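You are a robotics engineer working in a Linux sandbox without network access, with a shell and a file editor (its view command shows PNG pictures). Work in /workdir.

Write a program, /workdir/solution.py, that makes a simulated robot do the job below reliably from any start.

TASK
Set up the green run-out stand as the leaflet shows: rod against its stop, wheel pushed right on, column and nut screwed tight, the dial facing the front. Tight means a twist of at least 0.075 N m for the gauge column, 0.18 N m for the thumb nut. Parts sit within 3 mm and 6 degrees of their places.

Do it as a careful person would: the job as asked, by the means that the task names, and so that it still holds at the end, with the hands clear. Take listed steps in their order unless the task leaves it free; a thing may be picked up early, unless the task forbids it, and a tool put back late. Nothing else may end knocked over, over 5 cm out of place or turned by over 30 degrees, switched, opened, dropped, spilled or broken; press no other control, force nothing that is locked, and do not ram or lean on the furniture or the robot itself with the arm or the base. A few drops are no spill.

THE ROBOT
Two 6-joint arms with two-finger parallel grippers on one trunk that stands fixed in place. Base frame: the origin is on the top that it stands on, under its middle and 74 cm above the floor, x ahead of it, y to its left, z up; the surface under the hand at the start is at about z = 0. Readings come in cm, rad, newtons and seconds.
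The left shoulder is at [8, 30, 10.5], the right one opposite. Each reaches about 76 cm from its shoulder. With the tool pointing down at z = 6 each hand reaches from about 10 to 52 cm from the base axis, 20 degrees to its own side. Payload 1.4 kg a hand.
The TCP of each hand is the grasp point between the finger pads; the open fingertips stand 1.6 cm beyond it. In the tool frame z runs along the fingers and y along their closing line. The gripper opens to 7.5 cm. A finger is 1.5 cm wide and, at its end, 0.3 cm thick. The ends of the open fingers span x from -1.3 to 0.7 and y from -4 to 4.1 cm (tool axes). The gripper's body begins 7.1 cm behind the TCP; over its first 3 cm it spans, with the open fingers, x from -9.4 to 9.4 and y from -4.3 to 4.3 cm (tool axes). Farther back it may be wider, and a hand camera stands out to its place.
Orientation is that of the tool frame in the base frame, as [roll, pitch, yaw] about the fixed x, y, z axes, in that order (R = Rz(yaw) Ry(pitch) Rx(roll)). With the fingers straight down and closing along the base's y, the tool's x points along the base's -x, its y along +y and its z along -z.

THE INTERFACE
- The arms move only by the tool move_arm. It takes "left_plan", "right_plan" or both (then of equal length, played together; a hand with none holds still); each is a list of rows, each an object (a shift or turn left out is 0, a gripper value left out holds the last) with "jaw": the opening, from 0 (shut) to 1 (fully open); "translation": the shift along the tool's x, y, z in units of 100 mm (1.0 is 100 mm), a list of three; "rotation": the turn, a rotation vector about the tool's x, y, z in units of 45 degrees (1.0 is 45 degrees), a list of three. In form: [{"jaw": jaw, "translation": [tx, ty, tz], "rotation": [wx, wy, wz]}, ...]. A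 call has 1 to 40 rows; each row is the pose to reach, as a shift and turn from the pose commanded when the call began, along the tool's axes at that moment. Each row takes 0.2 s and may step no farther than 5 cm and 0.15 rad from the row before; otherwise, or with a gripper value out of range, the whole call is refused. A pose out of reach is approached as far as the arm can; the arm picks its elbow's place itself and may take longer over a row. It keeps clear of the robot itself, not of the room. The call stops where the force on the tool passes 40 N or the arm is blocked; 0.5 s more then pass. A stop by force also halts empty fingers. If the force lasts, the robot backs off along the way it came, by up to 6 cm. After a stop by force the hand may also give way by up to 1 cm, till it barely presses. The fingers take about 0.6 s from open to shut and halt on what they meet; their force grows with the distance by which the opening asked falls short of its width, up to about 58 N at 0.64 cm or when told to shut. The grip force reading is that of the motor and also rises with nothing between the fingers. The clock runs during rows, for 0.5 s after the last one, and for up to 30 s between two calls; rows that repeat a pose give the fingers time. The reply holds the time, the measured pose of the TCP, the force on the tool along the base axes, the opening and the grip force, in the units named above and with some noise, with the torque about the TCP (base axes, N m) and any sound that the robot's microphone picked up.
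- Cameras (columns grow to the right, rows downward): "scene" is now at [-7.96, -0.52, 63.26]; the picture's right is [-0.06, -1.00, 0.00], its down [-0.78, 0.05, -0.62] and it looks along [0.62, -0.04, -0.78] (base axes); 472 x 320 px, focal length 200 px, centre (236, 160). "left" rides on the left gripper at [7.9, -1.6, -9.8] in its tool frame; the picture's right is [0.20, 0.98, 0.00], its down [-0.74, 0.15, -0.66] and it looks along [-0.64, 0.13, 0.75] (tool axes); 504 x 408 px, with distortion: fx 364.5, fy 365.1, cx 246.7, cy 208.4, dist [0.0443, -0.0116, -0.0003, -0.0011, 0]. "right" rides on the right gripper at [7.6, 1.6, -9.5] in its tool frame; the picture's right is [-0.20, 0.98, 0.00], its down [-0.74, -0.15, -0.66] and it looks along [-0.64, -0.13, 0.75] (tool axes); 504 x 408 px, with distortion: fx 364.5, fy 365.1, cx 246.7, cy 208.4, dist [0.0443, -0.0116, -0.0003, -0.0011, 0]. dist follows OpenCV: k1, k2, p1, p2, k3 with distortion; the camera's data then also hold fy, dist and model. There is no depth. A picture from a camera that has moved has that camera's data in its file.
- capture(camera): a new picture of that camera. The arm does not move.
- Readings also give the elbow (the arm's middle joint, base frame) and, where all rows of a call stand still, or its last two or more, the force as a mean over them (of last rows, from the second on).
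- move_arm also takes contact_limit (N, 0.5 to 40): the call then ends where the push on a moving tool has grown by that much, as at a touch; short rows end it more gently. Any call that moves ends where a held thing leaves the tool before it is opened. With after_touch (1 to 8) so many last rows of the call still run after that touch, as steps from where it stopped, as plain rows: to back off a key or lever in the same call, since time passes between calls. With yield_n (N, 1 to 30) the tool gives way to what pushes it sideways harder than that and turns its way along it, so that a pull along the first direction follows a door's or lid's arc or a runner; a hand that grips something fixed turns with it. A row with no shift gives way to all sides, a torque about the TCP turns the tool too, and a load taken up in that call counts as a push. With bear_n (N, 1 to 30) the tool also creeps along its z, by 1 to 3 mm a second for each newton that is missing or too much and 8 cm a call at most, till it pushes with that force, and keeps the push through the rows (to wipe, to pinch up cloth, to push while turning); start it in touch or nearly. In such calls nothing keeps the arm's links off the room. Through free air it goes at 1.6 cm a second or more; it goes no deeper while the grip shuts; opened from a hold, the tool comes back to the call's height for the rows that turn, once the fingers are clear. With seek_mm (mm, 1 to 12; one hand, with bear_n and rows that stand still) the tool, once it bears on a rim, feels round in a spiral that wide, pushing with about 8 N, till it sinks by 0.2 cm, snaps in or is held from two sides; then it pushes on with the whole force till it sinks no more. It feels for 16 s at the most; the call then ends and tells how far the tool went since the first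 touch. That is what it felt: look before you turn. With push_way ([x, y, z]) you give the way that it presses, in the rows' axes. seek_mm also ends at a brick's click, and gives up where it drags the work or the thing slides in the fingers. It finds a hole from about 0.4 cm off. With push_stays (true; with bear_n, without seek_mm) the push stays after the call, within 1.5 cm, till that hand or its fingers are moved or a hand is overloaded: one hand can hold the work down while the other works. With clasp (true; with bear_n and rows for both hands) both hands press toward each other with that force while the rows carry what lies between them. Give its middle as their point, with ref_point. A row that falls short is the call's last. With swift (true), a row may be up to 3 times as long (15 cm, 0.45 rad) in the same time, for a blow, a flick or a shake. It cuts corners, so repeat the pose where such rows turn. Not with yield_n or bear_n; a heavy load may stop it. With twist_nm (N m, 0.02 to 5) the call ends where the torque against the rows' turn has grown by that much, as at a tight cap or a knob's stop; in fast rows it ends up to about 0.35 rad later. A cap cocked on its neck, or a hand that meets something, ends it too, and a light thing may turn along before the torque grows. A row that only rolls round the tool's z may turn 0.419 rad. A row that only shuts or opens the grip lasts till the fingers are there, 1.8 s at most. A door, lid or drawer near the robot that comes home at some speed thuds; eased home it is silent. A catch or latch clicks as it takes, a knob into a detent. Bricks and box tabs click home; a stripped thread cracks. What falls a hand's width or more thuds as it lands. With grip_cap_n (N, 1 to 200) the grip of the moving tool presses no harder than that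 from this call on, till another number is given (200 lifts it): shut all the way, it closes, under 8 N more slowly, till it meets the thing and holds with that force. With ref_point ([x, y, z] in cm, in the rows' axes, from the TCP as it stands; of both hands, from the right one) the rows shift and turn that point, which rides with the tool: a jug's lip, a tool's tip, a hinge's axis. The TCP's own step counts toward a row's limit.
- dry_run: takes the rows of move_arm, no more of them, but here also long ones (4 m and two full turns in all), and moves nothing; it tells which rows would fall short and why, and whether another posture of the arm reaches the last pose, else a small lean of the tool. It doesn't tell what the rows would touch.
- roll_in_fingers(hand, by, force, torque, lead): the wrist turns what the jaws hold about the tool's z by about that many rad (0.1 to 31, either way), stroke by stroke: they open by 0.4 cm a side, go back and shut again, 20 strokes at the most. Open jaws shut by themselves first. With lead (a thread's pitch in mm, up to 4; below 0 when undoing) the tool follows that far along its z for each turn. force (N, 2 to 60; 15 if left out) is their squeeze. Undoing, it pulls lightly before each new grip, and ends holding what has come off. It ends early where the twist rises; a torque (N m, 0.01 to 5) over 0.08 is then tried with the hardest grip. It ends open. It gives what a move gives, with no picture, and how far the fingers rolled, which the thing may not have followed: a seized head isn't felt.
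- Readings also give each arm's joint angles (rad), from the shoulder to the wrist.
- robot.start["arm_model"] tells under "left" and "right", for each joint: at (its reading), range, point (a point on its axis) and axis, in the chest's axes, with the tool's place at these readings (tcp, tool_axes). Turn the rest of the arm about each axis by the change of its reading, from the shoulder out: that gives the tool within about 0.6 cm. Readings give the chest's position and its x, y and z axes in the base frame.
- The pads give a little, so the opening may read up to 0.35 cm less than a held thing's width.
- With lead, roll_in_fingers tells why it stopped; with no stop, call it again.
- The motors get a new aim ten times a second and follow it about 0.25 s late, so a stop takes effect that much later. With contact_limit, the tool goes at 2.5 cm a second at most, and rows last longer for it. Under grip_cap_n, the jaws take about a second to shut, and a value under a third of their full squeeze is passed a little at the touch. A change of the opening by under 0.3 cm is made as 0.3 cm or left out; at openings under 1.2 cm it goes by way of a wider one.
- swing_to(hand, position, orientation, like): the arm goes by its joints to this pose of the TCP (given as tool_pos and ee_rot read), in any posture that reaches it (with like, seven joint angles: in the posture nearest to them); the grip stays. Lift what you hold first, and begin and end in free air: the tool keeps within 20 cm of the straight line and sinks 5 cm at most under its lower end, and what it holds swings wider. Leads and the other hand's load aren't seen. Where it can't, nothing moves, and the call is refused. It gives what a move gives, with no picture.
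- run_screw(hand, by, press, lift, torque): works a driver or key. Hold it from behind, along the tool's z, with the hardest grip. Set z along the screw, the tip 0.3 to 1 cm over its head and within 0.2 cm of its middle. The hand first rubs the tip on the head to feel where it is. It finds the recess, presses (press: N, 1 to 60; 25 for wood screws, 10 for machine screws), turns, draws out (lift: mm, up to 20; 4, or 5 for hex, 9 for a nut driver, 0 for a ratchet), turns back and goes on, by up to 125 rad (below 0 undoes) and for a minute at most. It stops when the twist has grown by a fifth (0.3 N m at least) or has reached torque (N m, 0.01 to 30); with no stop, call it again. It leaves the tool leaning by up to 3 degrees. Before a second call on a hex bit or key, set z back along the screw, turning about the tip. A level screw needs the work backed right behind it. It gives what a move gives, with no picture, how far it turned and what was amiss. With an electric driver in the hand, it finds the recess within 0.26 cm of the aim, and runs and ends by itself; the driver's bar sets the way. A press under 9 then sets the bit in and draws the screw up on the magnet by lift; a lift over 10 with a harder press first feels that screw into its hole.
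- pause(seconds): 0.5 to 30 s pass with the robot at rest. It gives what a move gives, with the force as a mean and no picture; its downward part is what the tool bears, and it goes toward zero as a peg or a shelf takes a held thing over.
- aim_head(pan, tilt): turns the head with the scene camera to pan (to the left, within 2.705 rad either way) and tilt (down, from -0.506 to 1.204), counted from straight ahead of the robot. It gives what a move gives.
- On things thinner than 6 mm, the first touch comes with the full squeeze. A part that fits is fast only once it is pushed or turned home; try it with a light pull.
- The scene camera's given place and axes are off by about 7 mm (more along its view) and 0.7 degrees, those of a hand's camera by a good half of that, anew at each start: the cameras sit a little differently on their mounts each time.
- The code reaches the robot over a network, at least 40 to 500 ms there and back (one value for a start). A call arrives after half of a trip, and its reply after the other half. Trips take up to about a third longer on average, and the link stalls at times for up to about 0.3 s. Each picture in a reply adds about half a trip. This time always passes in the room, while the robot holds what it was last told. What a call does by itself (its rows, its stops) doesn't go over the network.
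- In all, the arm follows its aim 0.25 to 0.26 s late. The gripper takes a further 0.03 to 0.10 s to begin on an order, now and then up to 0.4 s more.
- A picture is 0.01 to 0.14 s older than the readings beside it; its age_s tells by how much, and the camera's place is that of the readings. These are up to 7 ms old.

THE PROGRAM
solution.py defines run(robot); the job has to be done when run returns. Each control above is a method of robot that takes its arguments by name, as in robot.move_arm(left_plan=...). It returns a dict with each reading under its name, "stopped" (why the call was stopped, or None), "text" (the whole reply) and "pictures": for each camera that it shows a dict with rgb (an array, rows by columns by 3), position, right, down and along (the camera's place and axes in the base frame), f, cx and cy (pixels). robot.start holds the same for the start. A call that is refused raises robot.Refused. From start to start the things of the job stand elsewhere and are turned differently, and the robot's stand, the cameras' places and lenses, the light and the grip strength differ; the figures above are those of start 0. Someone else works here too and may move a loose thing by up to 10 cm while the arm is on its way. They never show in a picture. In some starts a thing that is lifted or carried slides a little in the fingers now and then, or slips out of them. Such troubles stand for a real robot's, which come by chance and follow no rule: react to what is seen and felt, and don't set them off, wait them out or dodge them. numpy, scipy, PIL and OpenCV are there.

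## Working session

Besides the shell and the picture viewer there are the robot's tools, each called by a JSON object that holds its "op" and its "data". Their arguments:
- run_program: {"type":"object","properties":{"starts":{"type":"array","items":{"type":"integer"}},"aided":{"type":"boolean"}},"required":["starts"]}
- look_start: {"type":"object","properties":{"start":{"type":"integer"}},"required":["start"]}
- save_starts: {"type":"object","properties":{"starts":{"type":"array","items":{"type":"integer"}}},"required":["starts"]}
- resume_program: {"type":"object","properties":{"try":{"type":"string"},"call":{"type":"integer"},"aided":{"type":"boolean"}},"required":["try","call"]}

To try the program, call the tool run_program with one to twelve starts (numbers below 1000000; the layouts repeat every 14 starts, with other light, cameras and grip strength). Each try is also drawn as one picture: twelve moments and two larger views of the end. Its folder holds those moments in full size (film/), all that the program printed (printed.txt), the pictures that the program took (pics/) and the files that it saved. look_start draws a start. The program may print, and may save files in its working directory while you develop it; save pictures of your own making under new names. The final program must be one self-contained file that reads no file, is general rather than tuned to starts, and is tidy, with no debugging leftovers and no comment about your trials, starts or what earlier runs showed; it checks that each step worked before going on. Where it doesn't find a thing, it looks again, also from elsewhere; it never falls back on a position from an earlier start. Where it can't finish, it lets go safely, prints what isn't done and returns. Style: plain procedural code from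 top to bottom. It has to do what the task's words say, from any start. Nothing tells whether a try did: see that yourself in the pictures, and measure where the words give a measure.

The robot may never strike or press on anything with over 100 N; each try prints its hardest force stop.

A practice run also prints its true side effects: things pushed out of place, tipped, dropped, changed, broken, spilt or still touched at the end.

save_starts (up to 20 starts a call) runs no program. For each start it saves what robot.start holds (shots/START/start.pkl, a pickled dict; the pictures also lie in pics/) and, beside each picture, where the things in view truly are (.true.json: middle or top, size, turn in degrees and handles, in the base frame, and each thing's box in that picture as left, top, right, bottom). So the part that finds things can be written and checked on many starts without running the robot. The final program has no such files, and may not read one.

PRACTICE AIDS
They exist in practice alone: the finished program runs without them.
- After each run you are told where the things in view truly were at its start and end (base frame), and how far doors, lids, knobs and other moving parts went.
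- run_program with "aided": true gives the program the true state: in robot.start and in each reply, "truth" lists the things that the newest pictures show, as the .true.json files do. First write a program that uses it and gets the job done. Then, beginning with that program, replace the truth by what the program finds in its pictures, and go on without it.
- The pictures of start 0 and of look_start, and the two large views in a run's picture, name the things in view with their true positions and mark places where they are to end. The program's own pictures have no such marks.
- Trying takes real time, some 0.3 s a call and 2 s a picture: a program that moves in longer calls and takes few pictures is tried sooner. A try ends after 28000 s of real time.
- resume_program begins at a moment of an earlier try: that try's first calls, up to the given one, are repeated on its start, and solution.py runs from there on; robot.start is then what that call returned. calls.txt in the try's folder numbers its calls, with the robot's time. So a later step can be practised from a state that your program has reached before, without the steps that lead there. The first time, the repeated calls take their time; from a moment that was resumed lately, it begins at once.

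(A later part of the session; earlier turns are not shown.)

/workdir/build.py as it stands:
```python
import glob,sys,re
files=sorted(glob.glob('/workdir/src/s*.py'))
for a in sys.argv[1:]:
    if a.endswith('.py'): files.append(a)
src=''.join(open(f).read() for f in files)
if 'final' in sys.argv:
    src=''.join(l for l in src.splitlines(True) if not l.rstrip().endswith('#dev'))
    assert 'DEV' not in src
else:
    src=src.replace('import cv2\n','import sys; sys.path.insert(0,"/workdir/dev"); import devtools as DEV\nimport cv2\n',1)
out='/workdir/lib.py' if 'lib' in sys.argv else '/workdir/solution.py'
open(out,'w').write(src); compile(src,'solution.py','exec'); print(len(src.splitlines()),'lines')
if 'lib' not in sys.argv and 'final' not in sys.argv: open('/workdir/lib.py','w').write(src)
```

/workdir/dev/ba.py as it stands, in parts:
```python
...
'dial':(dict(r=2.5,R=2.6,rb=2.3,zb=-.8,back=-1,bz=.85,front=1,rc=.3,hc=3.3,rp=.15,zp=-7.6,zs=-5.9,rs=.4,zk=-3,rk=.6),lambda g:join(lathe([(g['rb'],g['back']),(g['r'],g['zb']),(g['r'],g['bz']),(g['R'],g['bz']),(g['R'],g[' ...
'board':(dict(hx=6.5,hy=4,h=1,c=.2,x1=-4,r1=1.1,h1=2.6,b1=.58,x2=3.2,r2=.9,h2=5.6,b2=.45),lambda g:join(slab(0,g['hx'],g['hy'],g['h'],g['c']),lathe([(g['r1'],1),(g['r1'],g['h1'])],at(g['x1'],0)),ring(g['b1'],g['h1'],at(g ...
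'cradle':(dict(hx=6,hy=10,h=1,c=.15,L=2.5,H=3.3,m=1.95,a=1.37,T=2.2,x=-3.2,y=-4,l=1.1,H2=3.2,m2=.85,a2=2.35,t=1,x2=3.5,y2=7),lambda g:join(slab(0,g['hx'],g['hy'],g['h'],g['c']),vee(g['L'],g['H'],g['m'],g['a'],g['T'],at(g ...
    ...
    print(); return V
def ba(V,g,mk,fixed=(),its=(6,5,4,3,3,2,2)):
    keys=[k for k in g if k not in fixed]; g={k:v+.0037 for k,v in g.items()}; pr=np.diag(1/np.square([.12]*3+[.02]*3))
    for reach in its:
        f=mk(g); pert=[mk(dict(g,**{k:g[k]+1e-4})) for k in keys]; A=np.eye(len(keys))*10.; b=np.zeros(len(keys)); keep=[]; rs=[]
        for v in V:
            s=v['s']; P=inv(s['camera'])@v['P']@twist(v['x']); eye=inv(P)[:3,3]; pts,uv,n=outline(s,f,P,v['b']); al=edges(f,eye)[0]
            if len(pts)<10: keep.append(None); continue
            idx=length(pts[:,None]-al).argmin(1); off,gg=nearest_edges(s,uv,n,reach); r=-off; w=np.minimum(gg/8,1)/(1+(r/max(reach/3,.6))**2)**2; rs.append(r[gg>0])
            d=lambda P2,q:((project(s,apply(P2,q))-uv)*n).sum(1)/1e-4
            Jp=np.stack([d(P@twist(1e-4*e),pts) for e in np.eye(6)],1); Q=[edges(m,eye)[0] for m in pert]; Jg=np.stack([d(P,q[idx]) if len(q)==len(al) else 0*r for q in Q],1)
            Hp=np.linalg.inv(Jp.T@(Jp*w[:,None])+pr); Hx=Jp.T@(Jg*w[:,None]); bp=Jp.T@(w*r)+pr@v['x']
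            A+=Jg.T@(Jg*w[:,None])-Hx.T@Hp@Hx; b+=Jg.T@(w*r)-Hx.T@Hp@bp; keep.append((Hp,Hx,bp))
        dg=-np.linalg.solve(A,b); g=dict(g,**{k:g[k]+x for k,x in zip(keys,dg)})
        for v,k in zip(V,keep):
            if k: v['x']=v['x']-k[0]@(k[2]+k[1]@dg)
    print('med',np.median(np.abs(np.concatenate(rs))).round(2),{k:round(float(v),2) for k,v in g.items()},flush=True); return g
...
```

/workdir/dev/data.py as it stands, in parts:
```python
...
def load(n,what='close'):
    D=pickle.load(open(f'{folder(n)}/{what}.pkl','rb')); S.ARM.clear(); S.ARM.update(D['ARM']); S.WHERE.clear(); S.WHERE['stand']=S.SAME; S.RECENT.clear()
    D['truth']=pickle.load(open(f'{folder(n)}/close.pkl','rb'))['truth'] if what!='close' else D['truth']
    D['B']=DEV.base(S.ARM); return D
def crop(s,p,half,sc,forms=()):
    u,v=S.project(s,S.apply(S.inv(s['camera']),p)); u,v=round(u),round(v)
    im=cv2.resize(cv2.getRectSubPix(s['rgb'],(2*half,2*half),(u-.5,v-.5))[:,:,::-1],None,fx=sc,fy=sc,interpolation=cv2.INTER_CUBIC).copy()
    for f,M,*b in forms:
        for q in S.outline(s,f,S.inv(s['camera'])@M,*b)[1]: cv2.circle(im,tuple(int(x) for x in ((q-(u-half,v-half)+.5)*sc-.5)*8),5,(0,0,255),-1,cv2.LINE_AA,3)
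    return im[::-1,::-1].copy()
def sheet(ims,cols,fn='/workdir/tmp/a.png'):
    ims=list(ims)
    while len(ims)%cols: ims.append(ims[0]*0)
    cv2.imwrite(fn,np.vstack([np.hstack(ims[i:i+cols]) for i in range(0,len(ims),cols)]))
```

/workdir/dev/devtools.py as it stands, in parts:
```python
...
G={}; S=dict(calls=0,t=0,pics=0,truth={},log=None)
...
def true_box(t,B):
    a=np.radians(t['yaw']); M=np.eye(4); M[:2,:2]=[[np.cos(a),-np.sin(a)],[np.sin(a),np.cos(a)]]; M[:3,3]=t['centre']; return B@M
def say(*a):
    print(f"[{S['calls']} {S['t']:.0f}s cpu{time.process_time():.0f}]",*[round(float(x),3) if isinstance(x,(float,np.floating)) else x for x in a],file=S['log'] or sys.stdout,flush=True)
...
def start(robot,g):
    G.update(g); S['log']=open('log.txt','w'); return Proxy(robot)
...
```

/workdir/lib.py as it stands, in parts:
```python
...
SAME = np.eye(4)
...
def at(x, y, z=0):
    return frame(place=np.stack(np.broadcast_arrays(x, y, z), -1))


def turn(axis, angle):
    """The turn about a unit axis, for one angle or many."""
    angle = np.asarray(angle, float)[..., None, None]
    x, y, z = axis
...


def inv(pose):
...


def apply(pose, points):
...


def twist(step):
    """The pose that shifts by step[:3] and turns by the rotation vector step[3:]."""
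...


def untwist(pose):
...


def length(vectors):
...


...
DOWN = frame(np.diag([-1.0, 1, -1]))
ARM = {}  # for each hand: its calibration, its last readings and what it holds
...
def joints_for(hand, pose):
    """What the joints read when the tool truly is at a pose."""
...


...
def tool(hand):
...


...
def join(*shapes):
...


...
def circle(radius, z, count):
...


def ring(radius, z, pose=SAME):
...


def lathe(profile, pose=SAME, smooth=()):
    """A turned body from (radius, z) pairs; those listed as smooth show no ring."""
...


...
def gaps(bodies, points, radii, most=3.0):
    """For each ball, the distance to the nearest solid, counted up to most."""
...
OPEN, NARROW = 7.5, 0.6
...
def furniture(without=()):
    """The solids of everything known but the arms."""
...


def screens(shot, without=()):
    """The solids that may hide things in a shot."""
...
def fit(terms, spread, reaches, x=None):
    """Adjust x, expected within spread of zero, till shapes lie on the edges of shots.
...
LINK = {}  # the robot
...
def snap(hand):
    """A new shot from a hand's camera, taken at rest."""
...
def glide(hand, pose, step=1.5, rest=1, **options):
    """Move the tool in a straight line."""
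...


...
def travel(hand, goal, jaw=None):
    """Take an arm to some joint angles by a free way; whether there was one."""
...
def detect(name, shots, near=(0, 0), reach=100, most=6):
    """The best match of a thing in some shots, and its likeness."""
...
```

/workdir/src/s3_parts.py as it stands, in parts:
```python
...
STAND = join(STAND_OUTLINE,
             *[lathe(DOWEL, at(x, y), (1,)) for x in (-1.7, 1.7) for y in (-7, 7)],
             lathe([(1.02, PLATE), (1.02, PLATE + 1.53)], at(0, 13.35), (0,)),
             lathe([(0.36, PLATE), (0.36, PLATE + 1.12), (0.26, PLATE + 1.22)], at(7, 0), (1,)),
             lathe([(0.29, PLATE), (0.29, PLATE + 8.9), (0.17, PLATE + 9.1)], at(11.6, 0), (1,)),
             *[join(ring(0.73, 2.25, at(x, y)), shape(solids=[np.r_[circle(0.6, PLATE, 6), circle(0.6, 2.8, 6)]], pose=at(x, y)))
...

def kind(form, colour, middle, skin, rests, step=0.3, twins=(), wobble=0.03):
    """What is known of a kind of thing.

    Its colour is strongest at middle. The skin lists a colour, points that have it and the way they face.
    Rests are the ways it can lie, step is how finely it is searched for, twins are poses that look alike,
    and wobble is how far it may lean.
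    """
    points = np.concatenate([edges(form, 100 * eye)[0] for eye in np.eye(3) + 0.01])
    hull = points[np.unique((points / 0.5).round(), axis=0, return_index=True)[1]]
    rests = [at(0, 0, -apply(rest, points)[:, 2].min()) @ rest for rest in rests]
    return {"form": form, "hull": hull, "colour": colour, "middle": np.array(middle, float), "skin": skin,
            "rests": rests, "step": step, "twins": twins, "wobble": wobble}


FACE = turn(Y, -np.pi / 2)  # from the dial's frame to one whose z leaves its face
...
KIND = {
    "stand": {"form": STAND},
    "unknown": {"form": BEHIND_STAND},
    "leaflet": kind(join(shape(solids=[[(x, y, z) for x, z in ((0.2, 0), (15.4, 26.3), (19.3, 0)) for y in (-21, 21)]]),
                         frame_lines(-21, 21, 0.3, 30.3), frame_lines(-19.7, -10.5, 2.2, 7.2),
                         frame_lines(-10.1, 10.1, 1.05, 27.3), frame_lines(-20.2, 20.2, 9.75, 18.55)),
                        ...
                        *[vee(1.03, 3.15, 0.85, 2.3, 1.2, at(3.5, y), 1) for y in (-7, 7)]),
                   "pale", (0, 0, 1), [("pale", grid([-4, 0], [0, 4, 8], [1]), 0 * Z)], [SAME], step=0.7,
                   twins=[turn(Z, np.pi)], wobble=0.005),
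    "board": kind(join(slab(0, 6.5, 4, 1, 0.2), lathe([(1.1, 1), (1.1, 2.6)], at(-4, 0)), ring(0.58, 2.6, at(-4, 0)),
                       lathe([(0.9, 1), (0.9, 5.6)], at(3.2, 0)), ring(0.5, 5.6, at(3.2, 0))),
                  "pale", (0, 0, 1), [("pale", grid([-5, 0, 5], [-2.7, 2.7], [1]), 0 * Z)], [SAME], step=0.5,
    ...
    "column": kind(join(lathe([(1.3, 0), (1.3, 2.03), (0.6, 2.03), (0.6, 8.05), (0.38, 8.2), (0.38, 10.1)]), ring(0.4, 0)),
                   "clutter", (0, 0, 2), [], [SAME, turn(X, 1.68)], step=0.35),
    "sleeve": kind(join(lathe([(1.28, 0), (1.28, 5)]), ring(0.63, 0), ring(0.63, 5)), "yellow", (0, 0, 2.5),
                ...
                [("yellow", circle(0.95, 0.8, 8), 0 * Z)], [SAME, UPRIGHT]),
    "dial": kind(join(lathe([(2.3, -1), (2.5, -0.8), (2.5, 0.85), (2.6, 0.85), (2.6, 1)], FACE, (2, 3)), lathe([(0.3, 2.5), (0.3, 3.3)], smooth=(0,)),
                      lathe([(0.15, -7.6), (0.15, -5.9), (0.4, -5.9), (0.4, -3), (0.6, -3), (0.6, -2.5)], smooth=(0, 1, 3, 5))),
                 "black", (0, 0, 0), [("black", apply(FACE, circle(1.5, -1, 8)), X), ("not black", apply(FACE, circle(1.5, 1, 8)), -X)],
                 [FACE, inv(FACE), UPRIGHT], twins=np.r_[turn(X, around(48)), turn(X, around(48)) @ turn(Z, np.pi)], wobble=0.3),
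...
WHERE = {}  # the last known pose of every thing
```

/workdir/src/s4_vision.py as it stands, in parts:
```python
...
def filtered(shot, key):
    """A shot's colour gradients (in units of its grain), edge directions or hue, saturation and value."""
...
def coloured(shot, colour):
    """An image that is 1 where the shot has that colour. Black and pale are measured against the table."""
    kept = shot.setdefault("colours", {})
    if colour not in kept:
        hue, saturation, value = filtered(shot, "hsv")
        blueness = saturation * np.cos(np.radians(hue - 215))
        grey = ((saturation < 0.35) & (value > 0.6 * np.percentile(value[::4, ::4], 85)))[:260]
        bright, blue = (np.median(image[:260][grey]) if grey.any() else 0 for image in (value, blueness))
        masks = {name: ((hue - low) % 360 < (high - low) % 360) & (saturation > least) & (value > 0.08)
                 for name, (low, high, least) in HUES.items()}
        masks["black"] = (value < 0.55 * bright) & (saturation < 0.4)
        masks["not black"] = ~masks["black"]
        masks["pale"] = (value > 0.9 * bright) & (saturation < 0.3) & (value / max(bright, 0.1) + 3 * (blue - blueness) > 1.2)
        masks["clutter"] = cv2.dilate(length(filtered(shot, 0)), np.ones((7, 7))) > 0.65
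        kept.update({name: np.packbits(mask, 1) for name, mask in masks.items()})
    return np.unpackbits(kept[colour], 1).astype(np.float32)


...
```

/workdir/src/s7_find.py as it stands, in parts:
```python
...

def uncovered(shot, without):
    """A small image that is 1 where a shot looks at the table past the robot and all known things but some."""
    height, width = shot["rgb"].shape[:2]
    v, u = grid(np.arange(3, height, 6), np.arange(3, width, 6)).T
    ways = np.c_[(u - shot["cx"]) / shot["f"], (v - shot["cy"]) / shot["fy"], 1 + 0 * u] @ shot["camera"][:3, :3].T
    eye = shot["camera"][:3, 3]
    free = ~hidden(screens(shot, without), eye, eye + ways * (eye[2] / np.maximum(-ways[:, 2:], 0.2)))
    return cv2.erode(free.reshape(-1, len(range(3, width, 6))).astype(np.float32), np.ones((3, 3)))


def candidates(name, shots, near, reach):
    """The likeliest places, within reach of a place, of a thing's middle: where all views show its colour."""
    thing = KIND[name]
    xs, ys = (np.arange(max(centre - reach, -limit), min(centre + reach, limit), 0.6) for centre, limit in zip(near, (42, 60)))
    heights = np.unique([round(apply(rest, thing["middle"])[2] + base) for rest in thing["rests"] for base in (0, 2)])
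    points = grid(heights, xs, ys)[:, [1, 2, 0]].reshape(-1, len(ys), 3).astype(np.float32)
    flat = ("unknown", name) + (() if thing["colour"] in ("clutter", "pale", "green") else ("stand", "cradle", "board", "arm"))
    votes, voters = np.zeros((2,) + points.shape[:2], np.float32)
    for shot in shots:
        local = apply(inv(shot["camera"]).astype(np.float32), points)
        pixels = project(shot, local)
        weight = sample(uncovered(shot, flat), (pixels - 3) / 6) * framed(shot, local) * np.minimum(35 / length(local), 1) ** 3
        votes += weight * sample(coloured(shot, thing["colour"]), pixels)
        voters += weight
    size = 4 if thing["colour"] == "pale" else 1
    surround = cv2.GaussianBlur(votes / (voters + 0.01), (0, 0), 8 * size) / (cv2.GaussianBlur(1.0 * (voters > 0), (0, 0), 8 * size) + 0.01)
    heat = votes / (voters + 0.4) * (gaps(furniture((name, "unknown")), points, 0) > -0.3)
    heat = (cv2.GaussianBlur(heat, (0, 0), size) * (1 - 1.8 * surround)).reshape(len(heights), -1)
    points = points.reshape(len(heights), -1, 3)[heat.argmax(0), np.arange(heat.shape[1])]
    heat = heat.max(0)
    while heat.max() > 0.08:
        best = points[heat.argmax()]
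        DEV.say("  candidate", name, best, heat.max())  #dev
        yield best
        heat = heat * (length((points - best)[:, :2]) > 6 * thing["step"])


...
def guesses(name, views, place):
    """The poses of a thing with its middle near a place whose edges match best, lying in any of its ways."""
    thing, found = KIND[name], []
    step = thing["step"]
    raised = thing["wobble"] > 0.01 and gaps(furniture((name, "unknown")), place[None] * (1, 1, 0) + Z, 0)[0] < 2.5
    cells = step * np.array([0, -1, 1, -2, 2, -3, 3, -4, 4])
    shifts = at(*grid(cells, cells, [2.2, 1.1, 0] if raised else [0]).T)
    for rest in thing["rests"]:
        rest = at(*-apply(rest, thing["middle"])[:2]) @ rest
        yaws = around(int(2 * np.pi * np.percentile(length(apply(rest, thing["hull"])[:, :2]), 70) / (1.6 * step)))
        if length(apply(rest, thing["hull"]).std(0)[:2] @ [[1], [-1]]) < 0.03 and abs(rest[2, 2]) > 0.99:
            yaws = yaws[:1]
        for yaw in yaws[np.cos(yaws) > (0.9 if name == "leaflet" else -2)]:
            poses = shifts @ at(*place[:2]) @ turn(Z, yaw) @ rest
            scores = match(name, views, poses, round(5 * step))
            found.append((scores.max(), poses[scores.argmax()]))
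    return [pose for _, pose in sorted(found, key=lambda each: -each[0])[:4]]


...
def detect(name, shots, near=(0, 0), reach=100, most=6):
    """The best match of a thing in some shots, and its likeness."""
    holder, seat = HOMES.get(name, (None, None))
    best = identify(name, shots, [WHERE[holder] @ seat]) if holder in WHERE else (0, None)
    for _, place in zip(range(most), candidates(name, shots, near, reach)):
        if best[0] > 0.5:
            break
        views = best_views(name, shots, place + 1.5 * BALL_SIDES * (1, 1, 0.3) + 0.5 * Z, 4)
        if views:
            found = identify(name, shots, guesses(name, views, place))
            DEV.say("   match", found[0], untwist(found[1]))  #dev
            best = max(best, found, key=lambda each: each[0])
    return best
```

View /workdir/tmp/a.png

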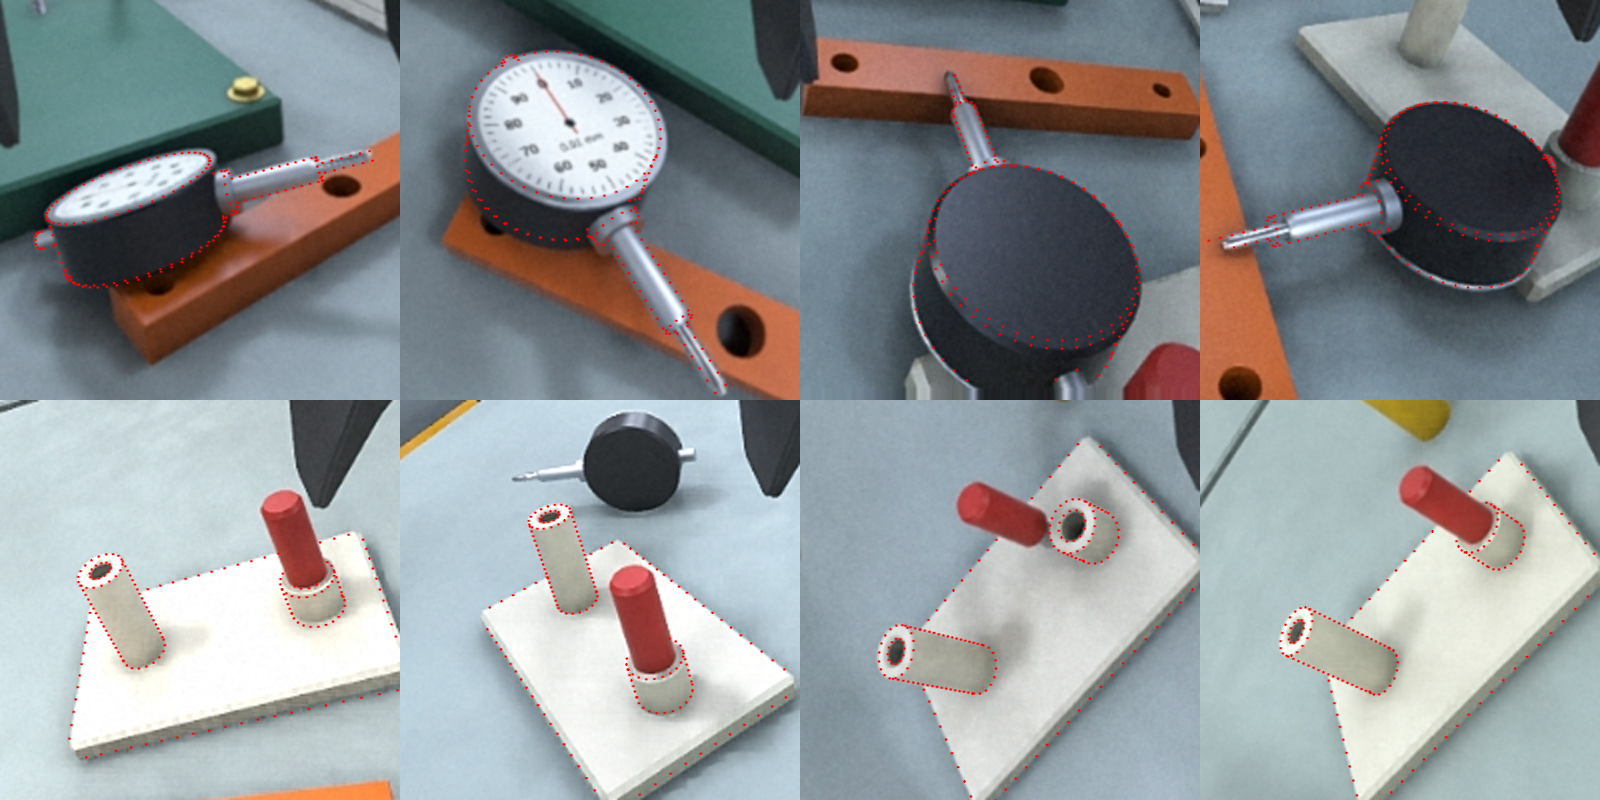

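```bash
cd /workdir && export OMP_NUM_THREADS=1 OPENBLAS_NUM_THREADS=1 && cat > tmp/t.py <<'E'
import sys; sys.path.insert(0,'/workdir/dev'); from data import *
ims=[]
for n,i in ((4,0),(7,0),(7,2)):
    D=load(n); S.WHERE.update(pickle.load(open(f'/workdir/tmp/det{n}.pkl','rb'))); L=[s for s in D['shots'] if s['tag']=='dial']
    ims.append(crop(L[i],DEV.true_box(D['truth']['dial'],D['B'])[:3,3] if n==7 else S.WHERE['dial'][:3,3],70,3.8))
sheet(ims,3)
E
python tmp/t.py
```

```text
(no output)
```

View /workdir/tmp/a.png

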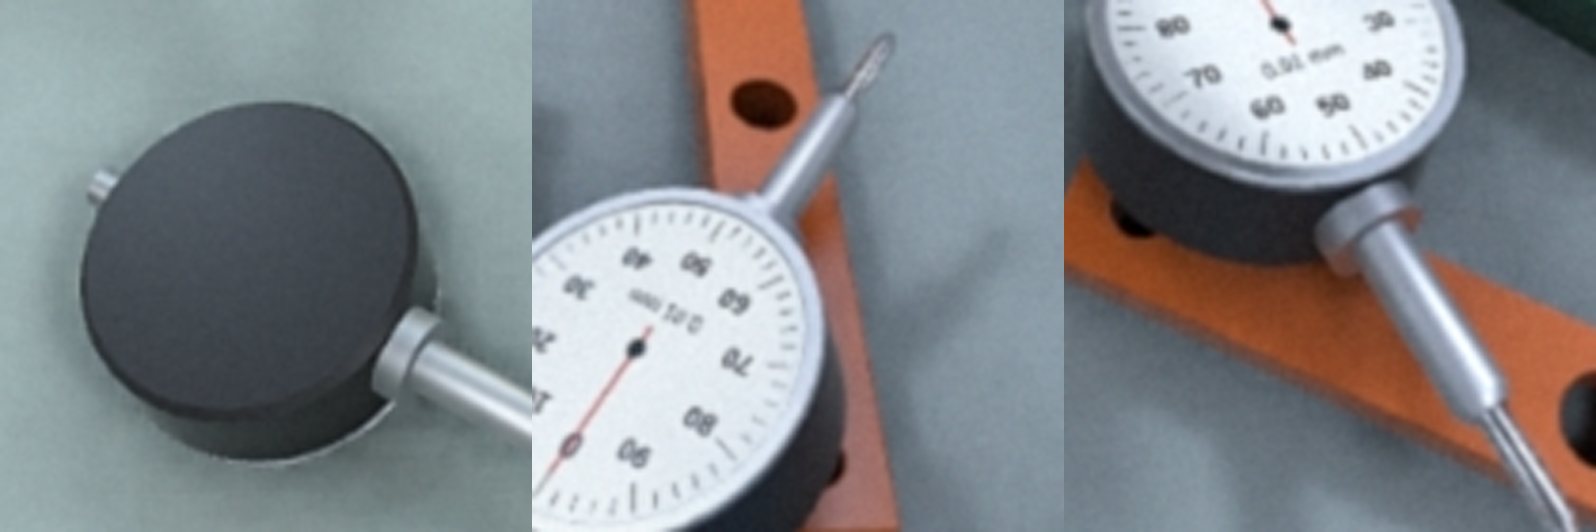

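```bash
cd /workdir && export OMP_NUM_THREADS=1 OPENBLAS_NUM_THREADS=1 && python - <<'E'
s=open('src/s3_parts.py').read()
a=s.index('    "dial": kind('); b=s.index('                 "black", (0, 0, 0), [("black", apply(FACE')
s=s[:a]+'''    "dial": kind(join(lathe([(2.43, -1), (2.6, -0.83), (2.6, 0.88)], FACE), ring(2.66, 1.02, FACE), lathe([(0.28, 2.6), (0.28, 3.4)], smooth=(0,)),
                      lathe([(0.15, -7.6), (0.15, -5.9), (0.39, -5.7), (0.39, -3), (0.7, -3), (0.7, -2.55)], smooth=(0, 1))),
'''+s[b:]
s=s.replace("at(3.2, 0)","at(3.5, 0)").replace("(1.1, 1), (1.1, 2.6)","(1.05, 1), (1.05, 2.6)").replace("(0.9, 1), (0.9, 5.6)","(0.95, 1), (0.95, 5.6)").replace("ring(0.58, 2.6","ring(0.6, 2.6").replace("ring(0.5, 5.6","ring(0.45, 5.6")
open('src/s3_parts.py','w').write(s)
s=open('dev/ba.py').read()
a=s.index("'dial':"); b=s.index("'board':")
s=s[:a]+"""'dial':(dict(rb=2.43,back=-1,r=2.6,zb=-.83,bz=.88,R=2.66,front=1.02,rc=.28,hc=3.4,rp=.15,zp=-7.6,zs=-5.9,z2=-5.7,rs=.39,zk=-3,rk=.7,zk2=-2.55),lambda g:join(lathe([(g['rb'],g['back']),(g['r'],g['zb']),(g['r'],g['bz'])],FACE),ring(g['R'],g['front'],FACE),lathe([(g['rc'],2.6),(g['rc'],g['hc'])],smooth=(0,)),lathe([(g['rp'],g['zp']),(g['rp'],g['zs']),(g['rs'],g['z2']),(g['rs'],g['zk']),(g['rk'],g['zk']),(g['rk'],g['zk2'])],smooth=(0,1)))),
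"""+s[b:]
s=s.replace("its=(6,5,4,3,3,2,2)","its=(3,3,2,2)")
open('dev/ba.py','w').write(s)
E
python build.py lib; cd dev && timeout 570 python ba.py dial,.45,r
```

```text
1180 lines
dial
0 0.38; 2 0.5; 4 0.57; 5 0.56; 7 0.61; 8 0.54; 10 0.57; 11 0.61; 12 0.52; 
med 0.53 {'rb': 2.47, 'back': -0.98, 'r': 2.6, 'zb': -0.84, 'bz': 0.93, 'R': 2.67, 'front': 1.03, 'rc': 0.27, 'hc': 3.44, 'rp': 0.14, 'zp': -7.6, 'zs': -5.89, 'z2': -5.65, 'rs': 0.38, 'zk': -3.03, 'rk': 0.69, 'zk2': -2.6}
```

View /workdir/tmp/ba_dial.png

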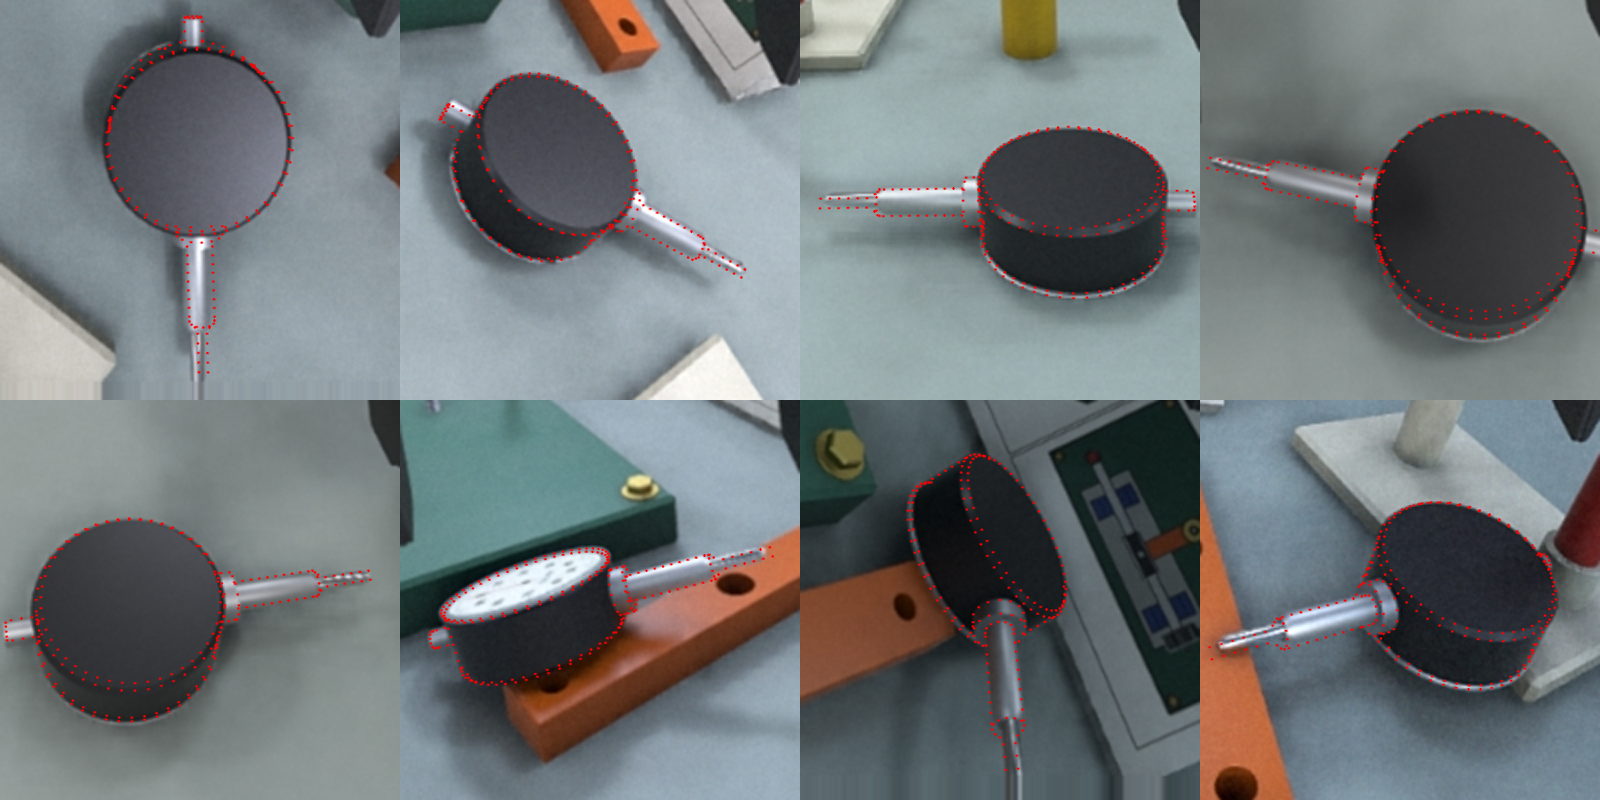

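```bash
cd /workdir && export OMP_NUM_THREADS=1 OPENBLAS_NUM_THREADS=1 && cat > dev/det.py <<'E'
from data import *; import time
NAMES=['leaflet','cradle','board','vee','second vee','stop','wheel','rod','sleeve','arm','nut','dial','column']
def centre(name,M):
    h=S.KIND[name]['hull']; 
    if name=='leaflet': return S.apply(M,(9.65,0,13.3))
    return S.apply(M,(h.min(0)+h.max(0))/2)
if __name__=='__main__':
  if '-v' not in sys.argv: DEV.say=lambda *a:None
  only=[a for a in sys.argv[1:] if a in NAMES]; LOG=[]; ident=S.identify
  def spy(*a,**k): r=ident(*a,**k); LOG.append(r); return r
  S.identify=spy
  for n in [int(a) for a in sys.argv[1:] if a.isdigit()]:
    D=load(n,'survey'); out=[]; t=time.process_time()
    if only: S.WHERE.update(pickle.load(open(f'/workdir/tmp/det{n}.pkl','rb')))
    for name in only or NAMES:
        S.WHERE.pop(name,0); LOG.clear(); sc,M=S.detect(name,D['shots']); 
        if M is None: out.append(f'{name}:NONE'); continue
        T=[DEV.true_box(D['truth'][k],D['B'])[:3,3] for k in (('vee','vee2') if 'vee' in name else (name,)) if k in D['truth']]
        err=lambda M:min([S.length(centre(name,M)-t_) for t_ in T],default=-1); e=err(M); bad=max([l for l,P in LOG if err(P)>5],default=0)
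        out.append(f"{name[:3]} {sc*100:.0f}"+(f"({bad*100:.0f})" if bad else '')+(f"!!{e:.0f}" if e>4 else ''))
        if e<5: S.WHERE[name]=M
    print(n,' '.join(out),f'{time.process_time()-t:.0f}s',flush=True); pickle.dump(dict(S.WHERE),open(f'/workdir/tmp/det{n}.pkl','wb'))
E
cd dev; (timeout 575 python det.py 0 1 2 3 4 5 6 & timeout 575 python det.py 7 8 9 10 11 12 13; wait)
```

```text
0 lea 80 cra 38(13) boa 64 vee 76 sec 75 sto 79 whe 66 rod 75 sle 87 arm 84 nut 83 dia 62 col 43(30) 58s
7 lea 69 cra 41(10) boa 58 vee 73 sec 70 sto 76 whe 74 rod 68 sle 85(24) arm 48(23) nut 79 dia 66 col 36(24) 69s
1 lea 78 cra 39(15) boa 67 vee 78 sec 77 sto 82 whe 77 rod 74 sle 89 arm 90 nut 58 dia 63 col 49(34) 59s
8 lea 77(13) cra 36(19) boa 63 vee 73 sec 76 sto 80 whe 70 rod 70 sle 88(21) arm 87 nut 81 dia 58 col 36(36)!!39 69s
2 lea 71 cra 39(14) boa 70 vee 74 sec 68 sto 83 whe 75 rod 78 sle 83(19) arm 84 nut 81 dia 58 col 46(28) 62s
9 lea 75 cra 34(7) boa 67 vee 68 sec 73 sto 70 whe 74 rod 74 sle 87 arm 89 nut 61 dia 60(25) col 26(26)!!70 73s
3 lea 75 cra 41(14) boa 68 vee 70 sec 67 sto 72 whe 69 rod 60 sle 83(26) arm 81 nut 80 dia 61 col 45(34) 56s
10 lea 78 cra 45(7) boa 37(29) vee 67 sec 73 sto 77 whe 74 rod 63 sle 82(26) arm 85 nut 75 dia 59 col 57 52s
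4 lea 76 cra 43(14) boa 65 vee 68 sec 73 sto 75 whe 76 rod 63 sle 83(21) arm 84 nut 84 dia 54 col 32(32)!!43 48s
11 lea 77 cra 46(11) boa 61 vee 68 sec 68 sto 69 whe 84 rod 62 sle 83(16) arm 37 nut 86 dia 61 col 59(38) 55s
5 lea 77 cra 50(13) boa 64 vee 78 sec 72 sto 73 whe 84 rod 58 sle 88 arm 86 nut 84 dia 57 col 34(34)!!47 52s
12 lea 68 cra 42(9) boa 60 vee 78 sec 79 sto 78 whe 79 rod 74 sle 91 arm 88 nut 81 dia 58 col 37(37)!!71 61s
6 lea 72 cra 50(15) boa 59 vee 74 sec 73 sto 77 whe 69 rod 73 sle 89 arm 89 nut 82 dia 45 col 62(31) 68s
13 lea 72 cra 41(13) boa 68 vee 74 sec 71 sto 79 whe 72 rod 76 sle 88 arm 78 nut 79 dia 58 col 33(33)!!41 54s
```

```bash
cd /workdir && export OMP_NUM_THREADS=1 OPENBLAS_NUM_THREADS=1 && python - <<'E'
s=open('src/s4_vision.py').read()
s=s.replace('''        masks["clutter"] = cv2.dilate(length(filtered(shot, 0)), np.ones((7, 7))) > 0.65
''','''        strong = filtered(shot, 0) * (length(filtered(shot, 0)) > 0.45)[..., None]
        masks["clutter"] = cv2.GaussianBlur(length(strong), (0, 0), 6) - length(cv2.GaussianBlur(strong, (0, 0), 6)) > 0.08
''')
open('src/s4_vision.py','w').write(s)
s=open('src/s7_find.py').read()
s=s.replace('''    heat = heat.max(0)
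''','''    heat = heat.max(0)
    DEV.S["heat"] = heat.reshape(len(xs), -1), voters[:len(xs)]  #dev
''')
open('src/s7_find.py','w').write(s)
E
python build.py lib; cat > tmp/t.py <<'E'
import sys; sys.path.insert(0,'/workdir/dev'); from data import *
DEV.say=lambda *a:None; ims=[]
for n in (4,5,8,9,12,13):
    D=load(n,'survey'); S.WHERE.update(pickle.load(open(f'/workdir/tmp/det{n}.pkl','rb'))); S.WHERE.pop('column',0)
    c=list(zip(range(6),S.candidates('column',D['shots'],(0,0),100))); h,v=DEV.S['heat']
    im=np.dstack([np.clip(v*60,0,120),np.clip(h*400,0,255),np.clip(h*400,0,255)]).astype(np.uint8); im=cv2.resize(im,None,fx=2.5,fy=2.5)
    px=lambda p:(int((p[1]+60)/.6*2.5),int((p[0]+42)/.6*2.5))
    cv2.circle(im,px(DEV.true_box(D['truth']['column'],D['B'])[:3,3]),22,(0,0,255))
    for i,p in c: cv2.putText(im,str(i),px(p),0,.4,(0,255,0))
    ims.append(im)
sheet(ims,3)
E
python tmp/t.py
```

```text
1182 lines
```

View /workdir/tmp/a.png

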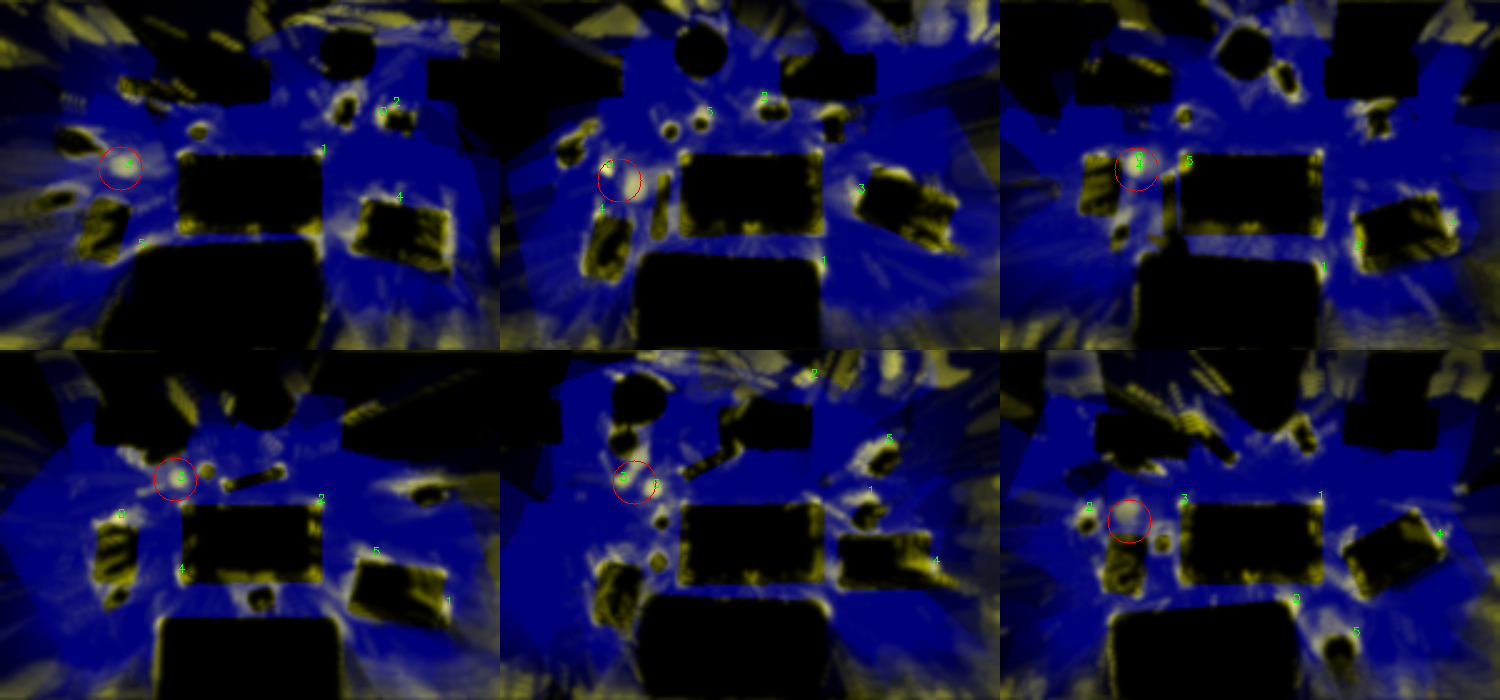

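```bash
cd /workdir && export OMP_NUM_THREADS=1 OPENBLAS_NUM_THREADS=1 && python - <<'E'
s=open('src/s7_find.py').read()
s=s.replace("def uncovered(shot, without):","def uncovered(shot, without, border):").replace("np.ones((3, 3)))","np.ones((2 * border + 1,) * 2))")
s=s.replace("uncovered(shot, flat)",'uncovered(shot, flat, 2 if thing["colour"] == "clutter" else 1)')
s=s.replace("points, 0) > -0.3)",'points, 0) > (1 if thing["colour"] == "clutter" else -0.3))')
s=s.replace('''    raised = thing["wobble"] > 0.01 and gaps(furniture((name, "unknown")), place[None] * (1, 1, 0) + Z, 0)[0] < 2.5
''','''    beside = gaps(furniture((name, "unknown")), place[None] * (1, 1, 0) + Z, 0)[0] < 2
    raised = name == "dial" or (beside and name not in FIXTURES)
''')
s=s.replace("if best[0] > 0.5:",'if best[0] > KIND[name]["sure"]:').replace("most=6","most=8")
open('src/s7_find.py','w').write(s)
s=open('src/s3_parts.py').read()
s=s.replace('"clutter", (0, 0, 2), [], [SAME, turn(X, 1.68)], step=0.35)','"clutter", (0, 0, 1.5), [], [SAME, turn(X, 1.68)], step=0.35, sure=0.42)')
s=s.replace("wobble=0.03):","wobble=0.03, sure=0.5):").replace('''    and wobble is how far it may lean.''','''    wobble is how far it may lean, and sure is the likeness that leaves no doubt.''').replace('"wobble": wobble}','"wobble": wobble, "sure": sure}')
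s=s.replace('''step=0.7,
                   twins=[turn(Z, np.pi)], wobble=0.005)''','''step=0.7,
                   twins=[turn(Z, np.pi)], wobble=0.005, sure=0.32)''')
s=s.replace("HOMES = ",'FIXTURES = ("leaflet", "cradle", "board")\nHOMES = ')
open('src/s3_parts.py','w').write(s)
E
sed -i "s/'sleeve','arm','nut','dial','column'/'sleeve','nut','dial','arm','column'/" dev/det.py; python build.py lib; cd dev; (timeout 575 python det.py 0 1 2 3 4 5 6 dial arm column & timeout 575 python det.py 7 8 9 10 11 12 13 dial arm column; wait)
```

```text
1184 lines
0 dia 62 arm 85 col 45 15s
7 dia 65!!5 arm 81 col 37(24) 27s
1 dia 63 arm 90 col 48 17s
8 dia 59 arm 88 col 63 15s
2 dia 58 arm 84 col 45 16s
9 dia 61(26) arm 89 col 57(15) 26s
3 dia 61 arm 83 col 40(37) 27s
10 dia 58 arm 86 col 57 16s
4 dia 54 arm 84 col 57(21) 17s
11 dia 61 arm 70 col 59 16s
5 dia 53 arm 86 col 46 14s
12 dia 59 arm 88 col 51 20s
13 dia 58 arm 78 col 63(36) 21s
6 dia 46(8) arm 89 col 61 53s
```

```bash
cd /workdir && export OMP_NUM_THREADS=1 OPENBLAS_NUM_THREADS=1 && cat >> dev/devtools.py <<'E'

def load(path):
    D=pickle.load(open('/workdir/runs/'+path+'.pkl','rb')); G['ARM'].update(D['ARM']); G['WHERE'].clear(); G['WHERE'].update(D['WHERE']); S['calls']=D['calls']; S['truth']=dict(D['truth'],**S['truth']); return D
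E
python -c "
import pickle; print(pickle.load(open('runs/009_start0/survey.pkl','rb'))['calls'])"; sed -n '1,3p;88,100p' runs/009_start0/calls.txt | cut -c1-150
cat > dev/main_x1.py <<'E'

def run(robot):
    robot = DEV.start(robot, globals()); LINK['robot'] = robot
    DEV.load('009_start0/survey')
    import pickle
    WHERE.pop('leaflet'); WHERE.update(pickle.load(open('/workdir/tmp/det0.pkl', 'rb')))
    h = 'left'
    P = at(6, 7, 6) @ turn(Z, -0.6) @ DOWN
    travel(h, joints_for(h, P), jaw=NARROW)
    def look():
        s = snap(h); c = s['camera']
        x, _, good, counts = fit([(s, STAND, lambda x: inv(c @ twist(x)), screens(s, ('stand',)))], [0.3] * 3 + [0.01] * 3, (5, 3, 2, 2))
        T = c @ twist(x) @ inv(ARM[h]['mount'])
        DEV.say('look', good, counts, 'true-model', T[:3, 3] - tool(h)[:3, 3], untwist(T @ inv(tool(h)))[3:])
    for i in range(7):
        glide(h, P); DEV.say('err', (tool(h) - P)[:3, 3], untwist(tool(h) @ inv(P))[3:])
    look()
    DEV.say('steps')
    for d in ((0.1, 0, 0), (0.1, 0.1, 0), (0, 0.1, 0), (0, 0, 0)):
        Q = at(*d) @ P
        for i in range(3):
            glide(h, Q); DEV.say('err', (tool(h) - Q)[:3, 3])
    DEV.say('press')
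    for z in (1.0, 1.8, 2.1, 2.3, 2.5, 2.7, 2.9, 3.1, 3.4, 3.7, 3.1, 2.5, 2.0, 1.5):
        Q = at(0, 0, -z) @ P
        r = glide(h, Q, pressing=True, rest=2)
        if z in (1.8, 2.7, 3.7): look()
        if r['stopped']: break
E
python build.py dev/main_x1.py
```

```text
123
1 1.7 s move_arm
2 3.6 s move_arm
3 5.6 s move_arm
88 171.5 s capture
89 171.9 s capture
90 175.5 s move_arm
91 175.8 s capture
92 176.3 s capture
93 179.2 s move_arm
94 179.4 s capture
95 179.9 s capture
96 183.9 s move_arm
97 184.3 s capture
98 184.8 s capture
99 189.2 s move_arm
100 189.5 s capture
1212 lines
```

{"op": "resume_program", "data": {"try": "009_start0", "call": 123}}

```text
start 0: the program ran to its end; ended at 298 s after 38 calls; force stops 0; side effects: none; picture: runs/012_start0/film.png
truly, at the start (base frame, cm): dowelled vee block middle [16.1, 18.8, 2.3], turned 64.0 degrees; dowelled vee block middle [27.0, 30.6, 2.3], turned 95.0 degrees; end stop middle [38.2, -38.0, 3.7], turned -84.0 degrees; test rod middle [44.4, 32.6, 3.2], turned -79.0 degrees; turning wheel middle [38.5, 27.4, 4.2], turned -79.0 degrees; height sleeve middle [47.4, -17.2, 2.5], turned -88.0 degrees; gauge arm middle [43.7, -28.8, 0.7], turned -90.0 degrees; dial gauge middle [40.0, -13.8, 3.2], turned -112.0 degrees; gauge column middle [16.2, -24.1, 0.9], turned -147.0 degrees; thumb nut middle [29.5, -28.2, 0.8], turned 48.0 degrees; cradle board middle [40.9, 31.9, 1.6], turned -79.0 degrees; gauge board middle [42.2, -37.6, 2.8], turned -84.0 degrees; leaflet middle [62.4, 2.1, 13.3], turned -90.0 degrees
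truly, at the end (base frame, cm): dowelled vee block middle [16.1, 18.8, 2.3], turned 64.0 degrees; end stop middle [38.2, -38.0, 3.7], turned -84.0 degrees; test rod middle [44.4, 32.6, 3.2], turned -79.0 degrees; height sleeve middle [47.4, -17.2, 2.5], turned -88.0 degrees; gauge arm middle [43.7, -28.8, 0.7], turned -90.0 degrees; dial gauge middle [40.0, -13.8, 3.2], turned -112.0 degrees; gauge column middle [16.2, -24.1, 0.9], turned -147.0 degrees; thumb nut middle [29.5, -28.2, 0.8], turned 48.0 degrees; leaflet middle [62.4, 2.1, 13.3], turned -90.0 degrees; cradle board middle [40.9, 31.9, 1.6], turned -79.0 degrees; gauge board middle [42.2, -37.6, 2.8], turned -84.0 degrees
```

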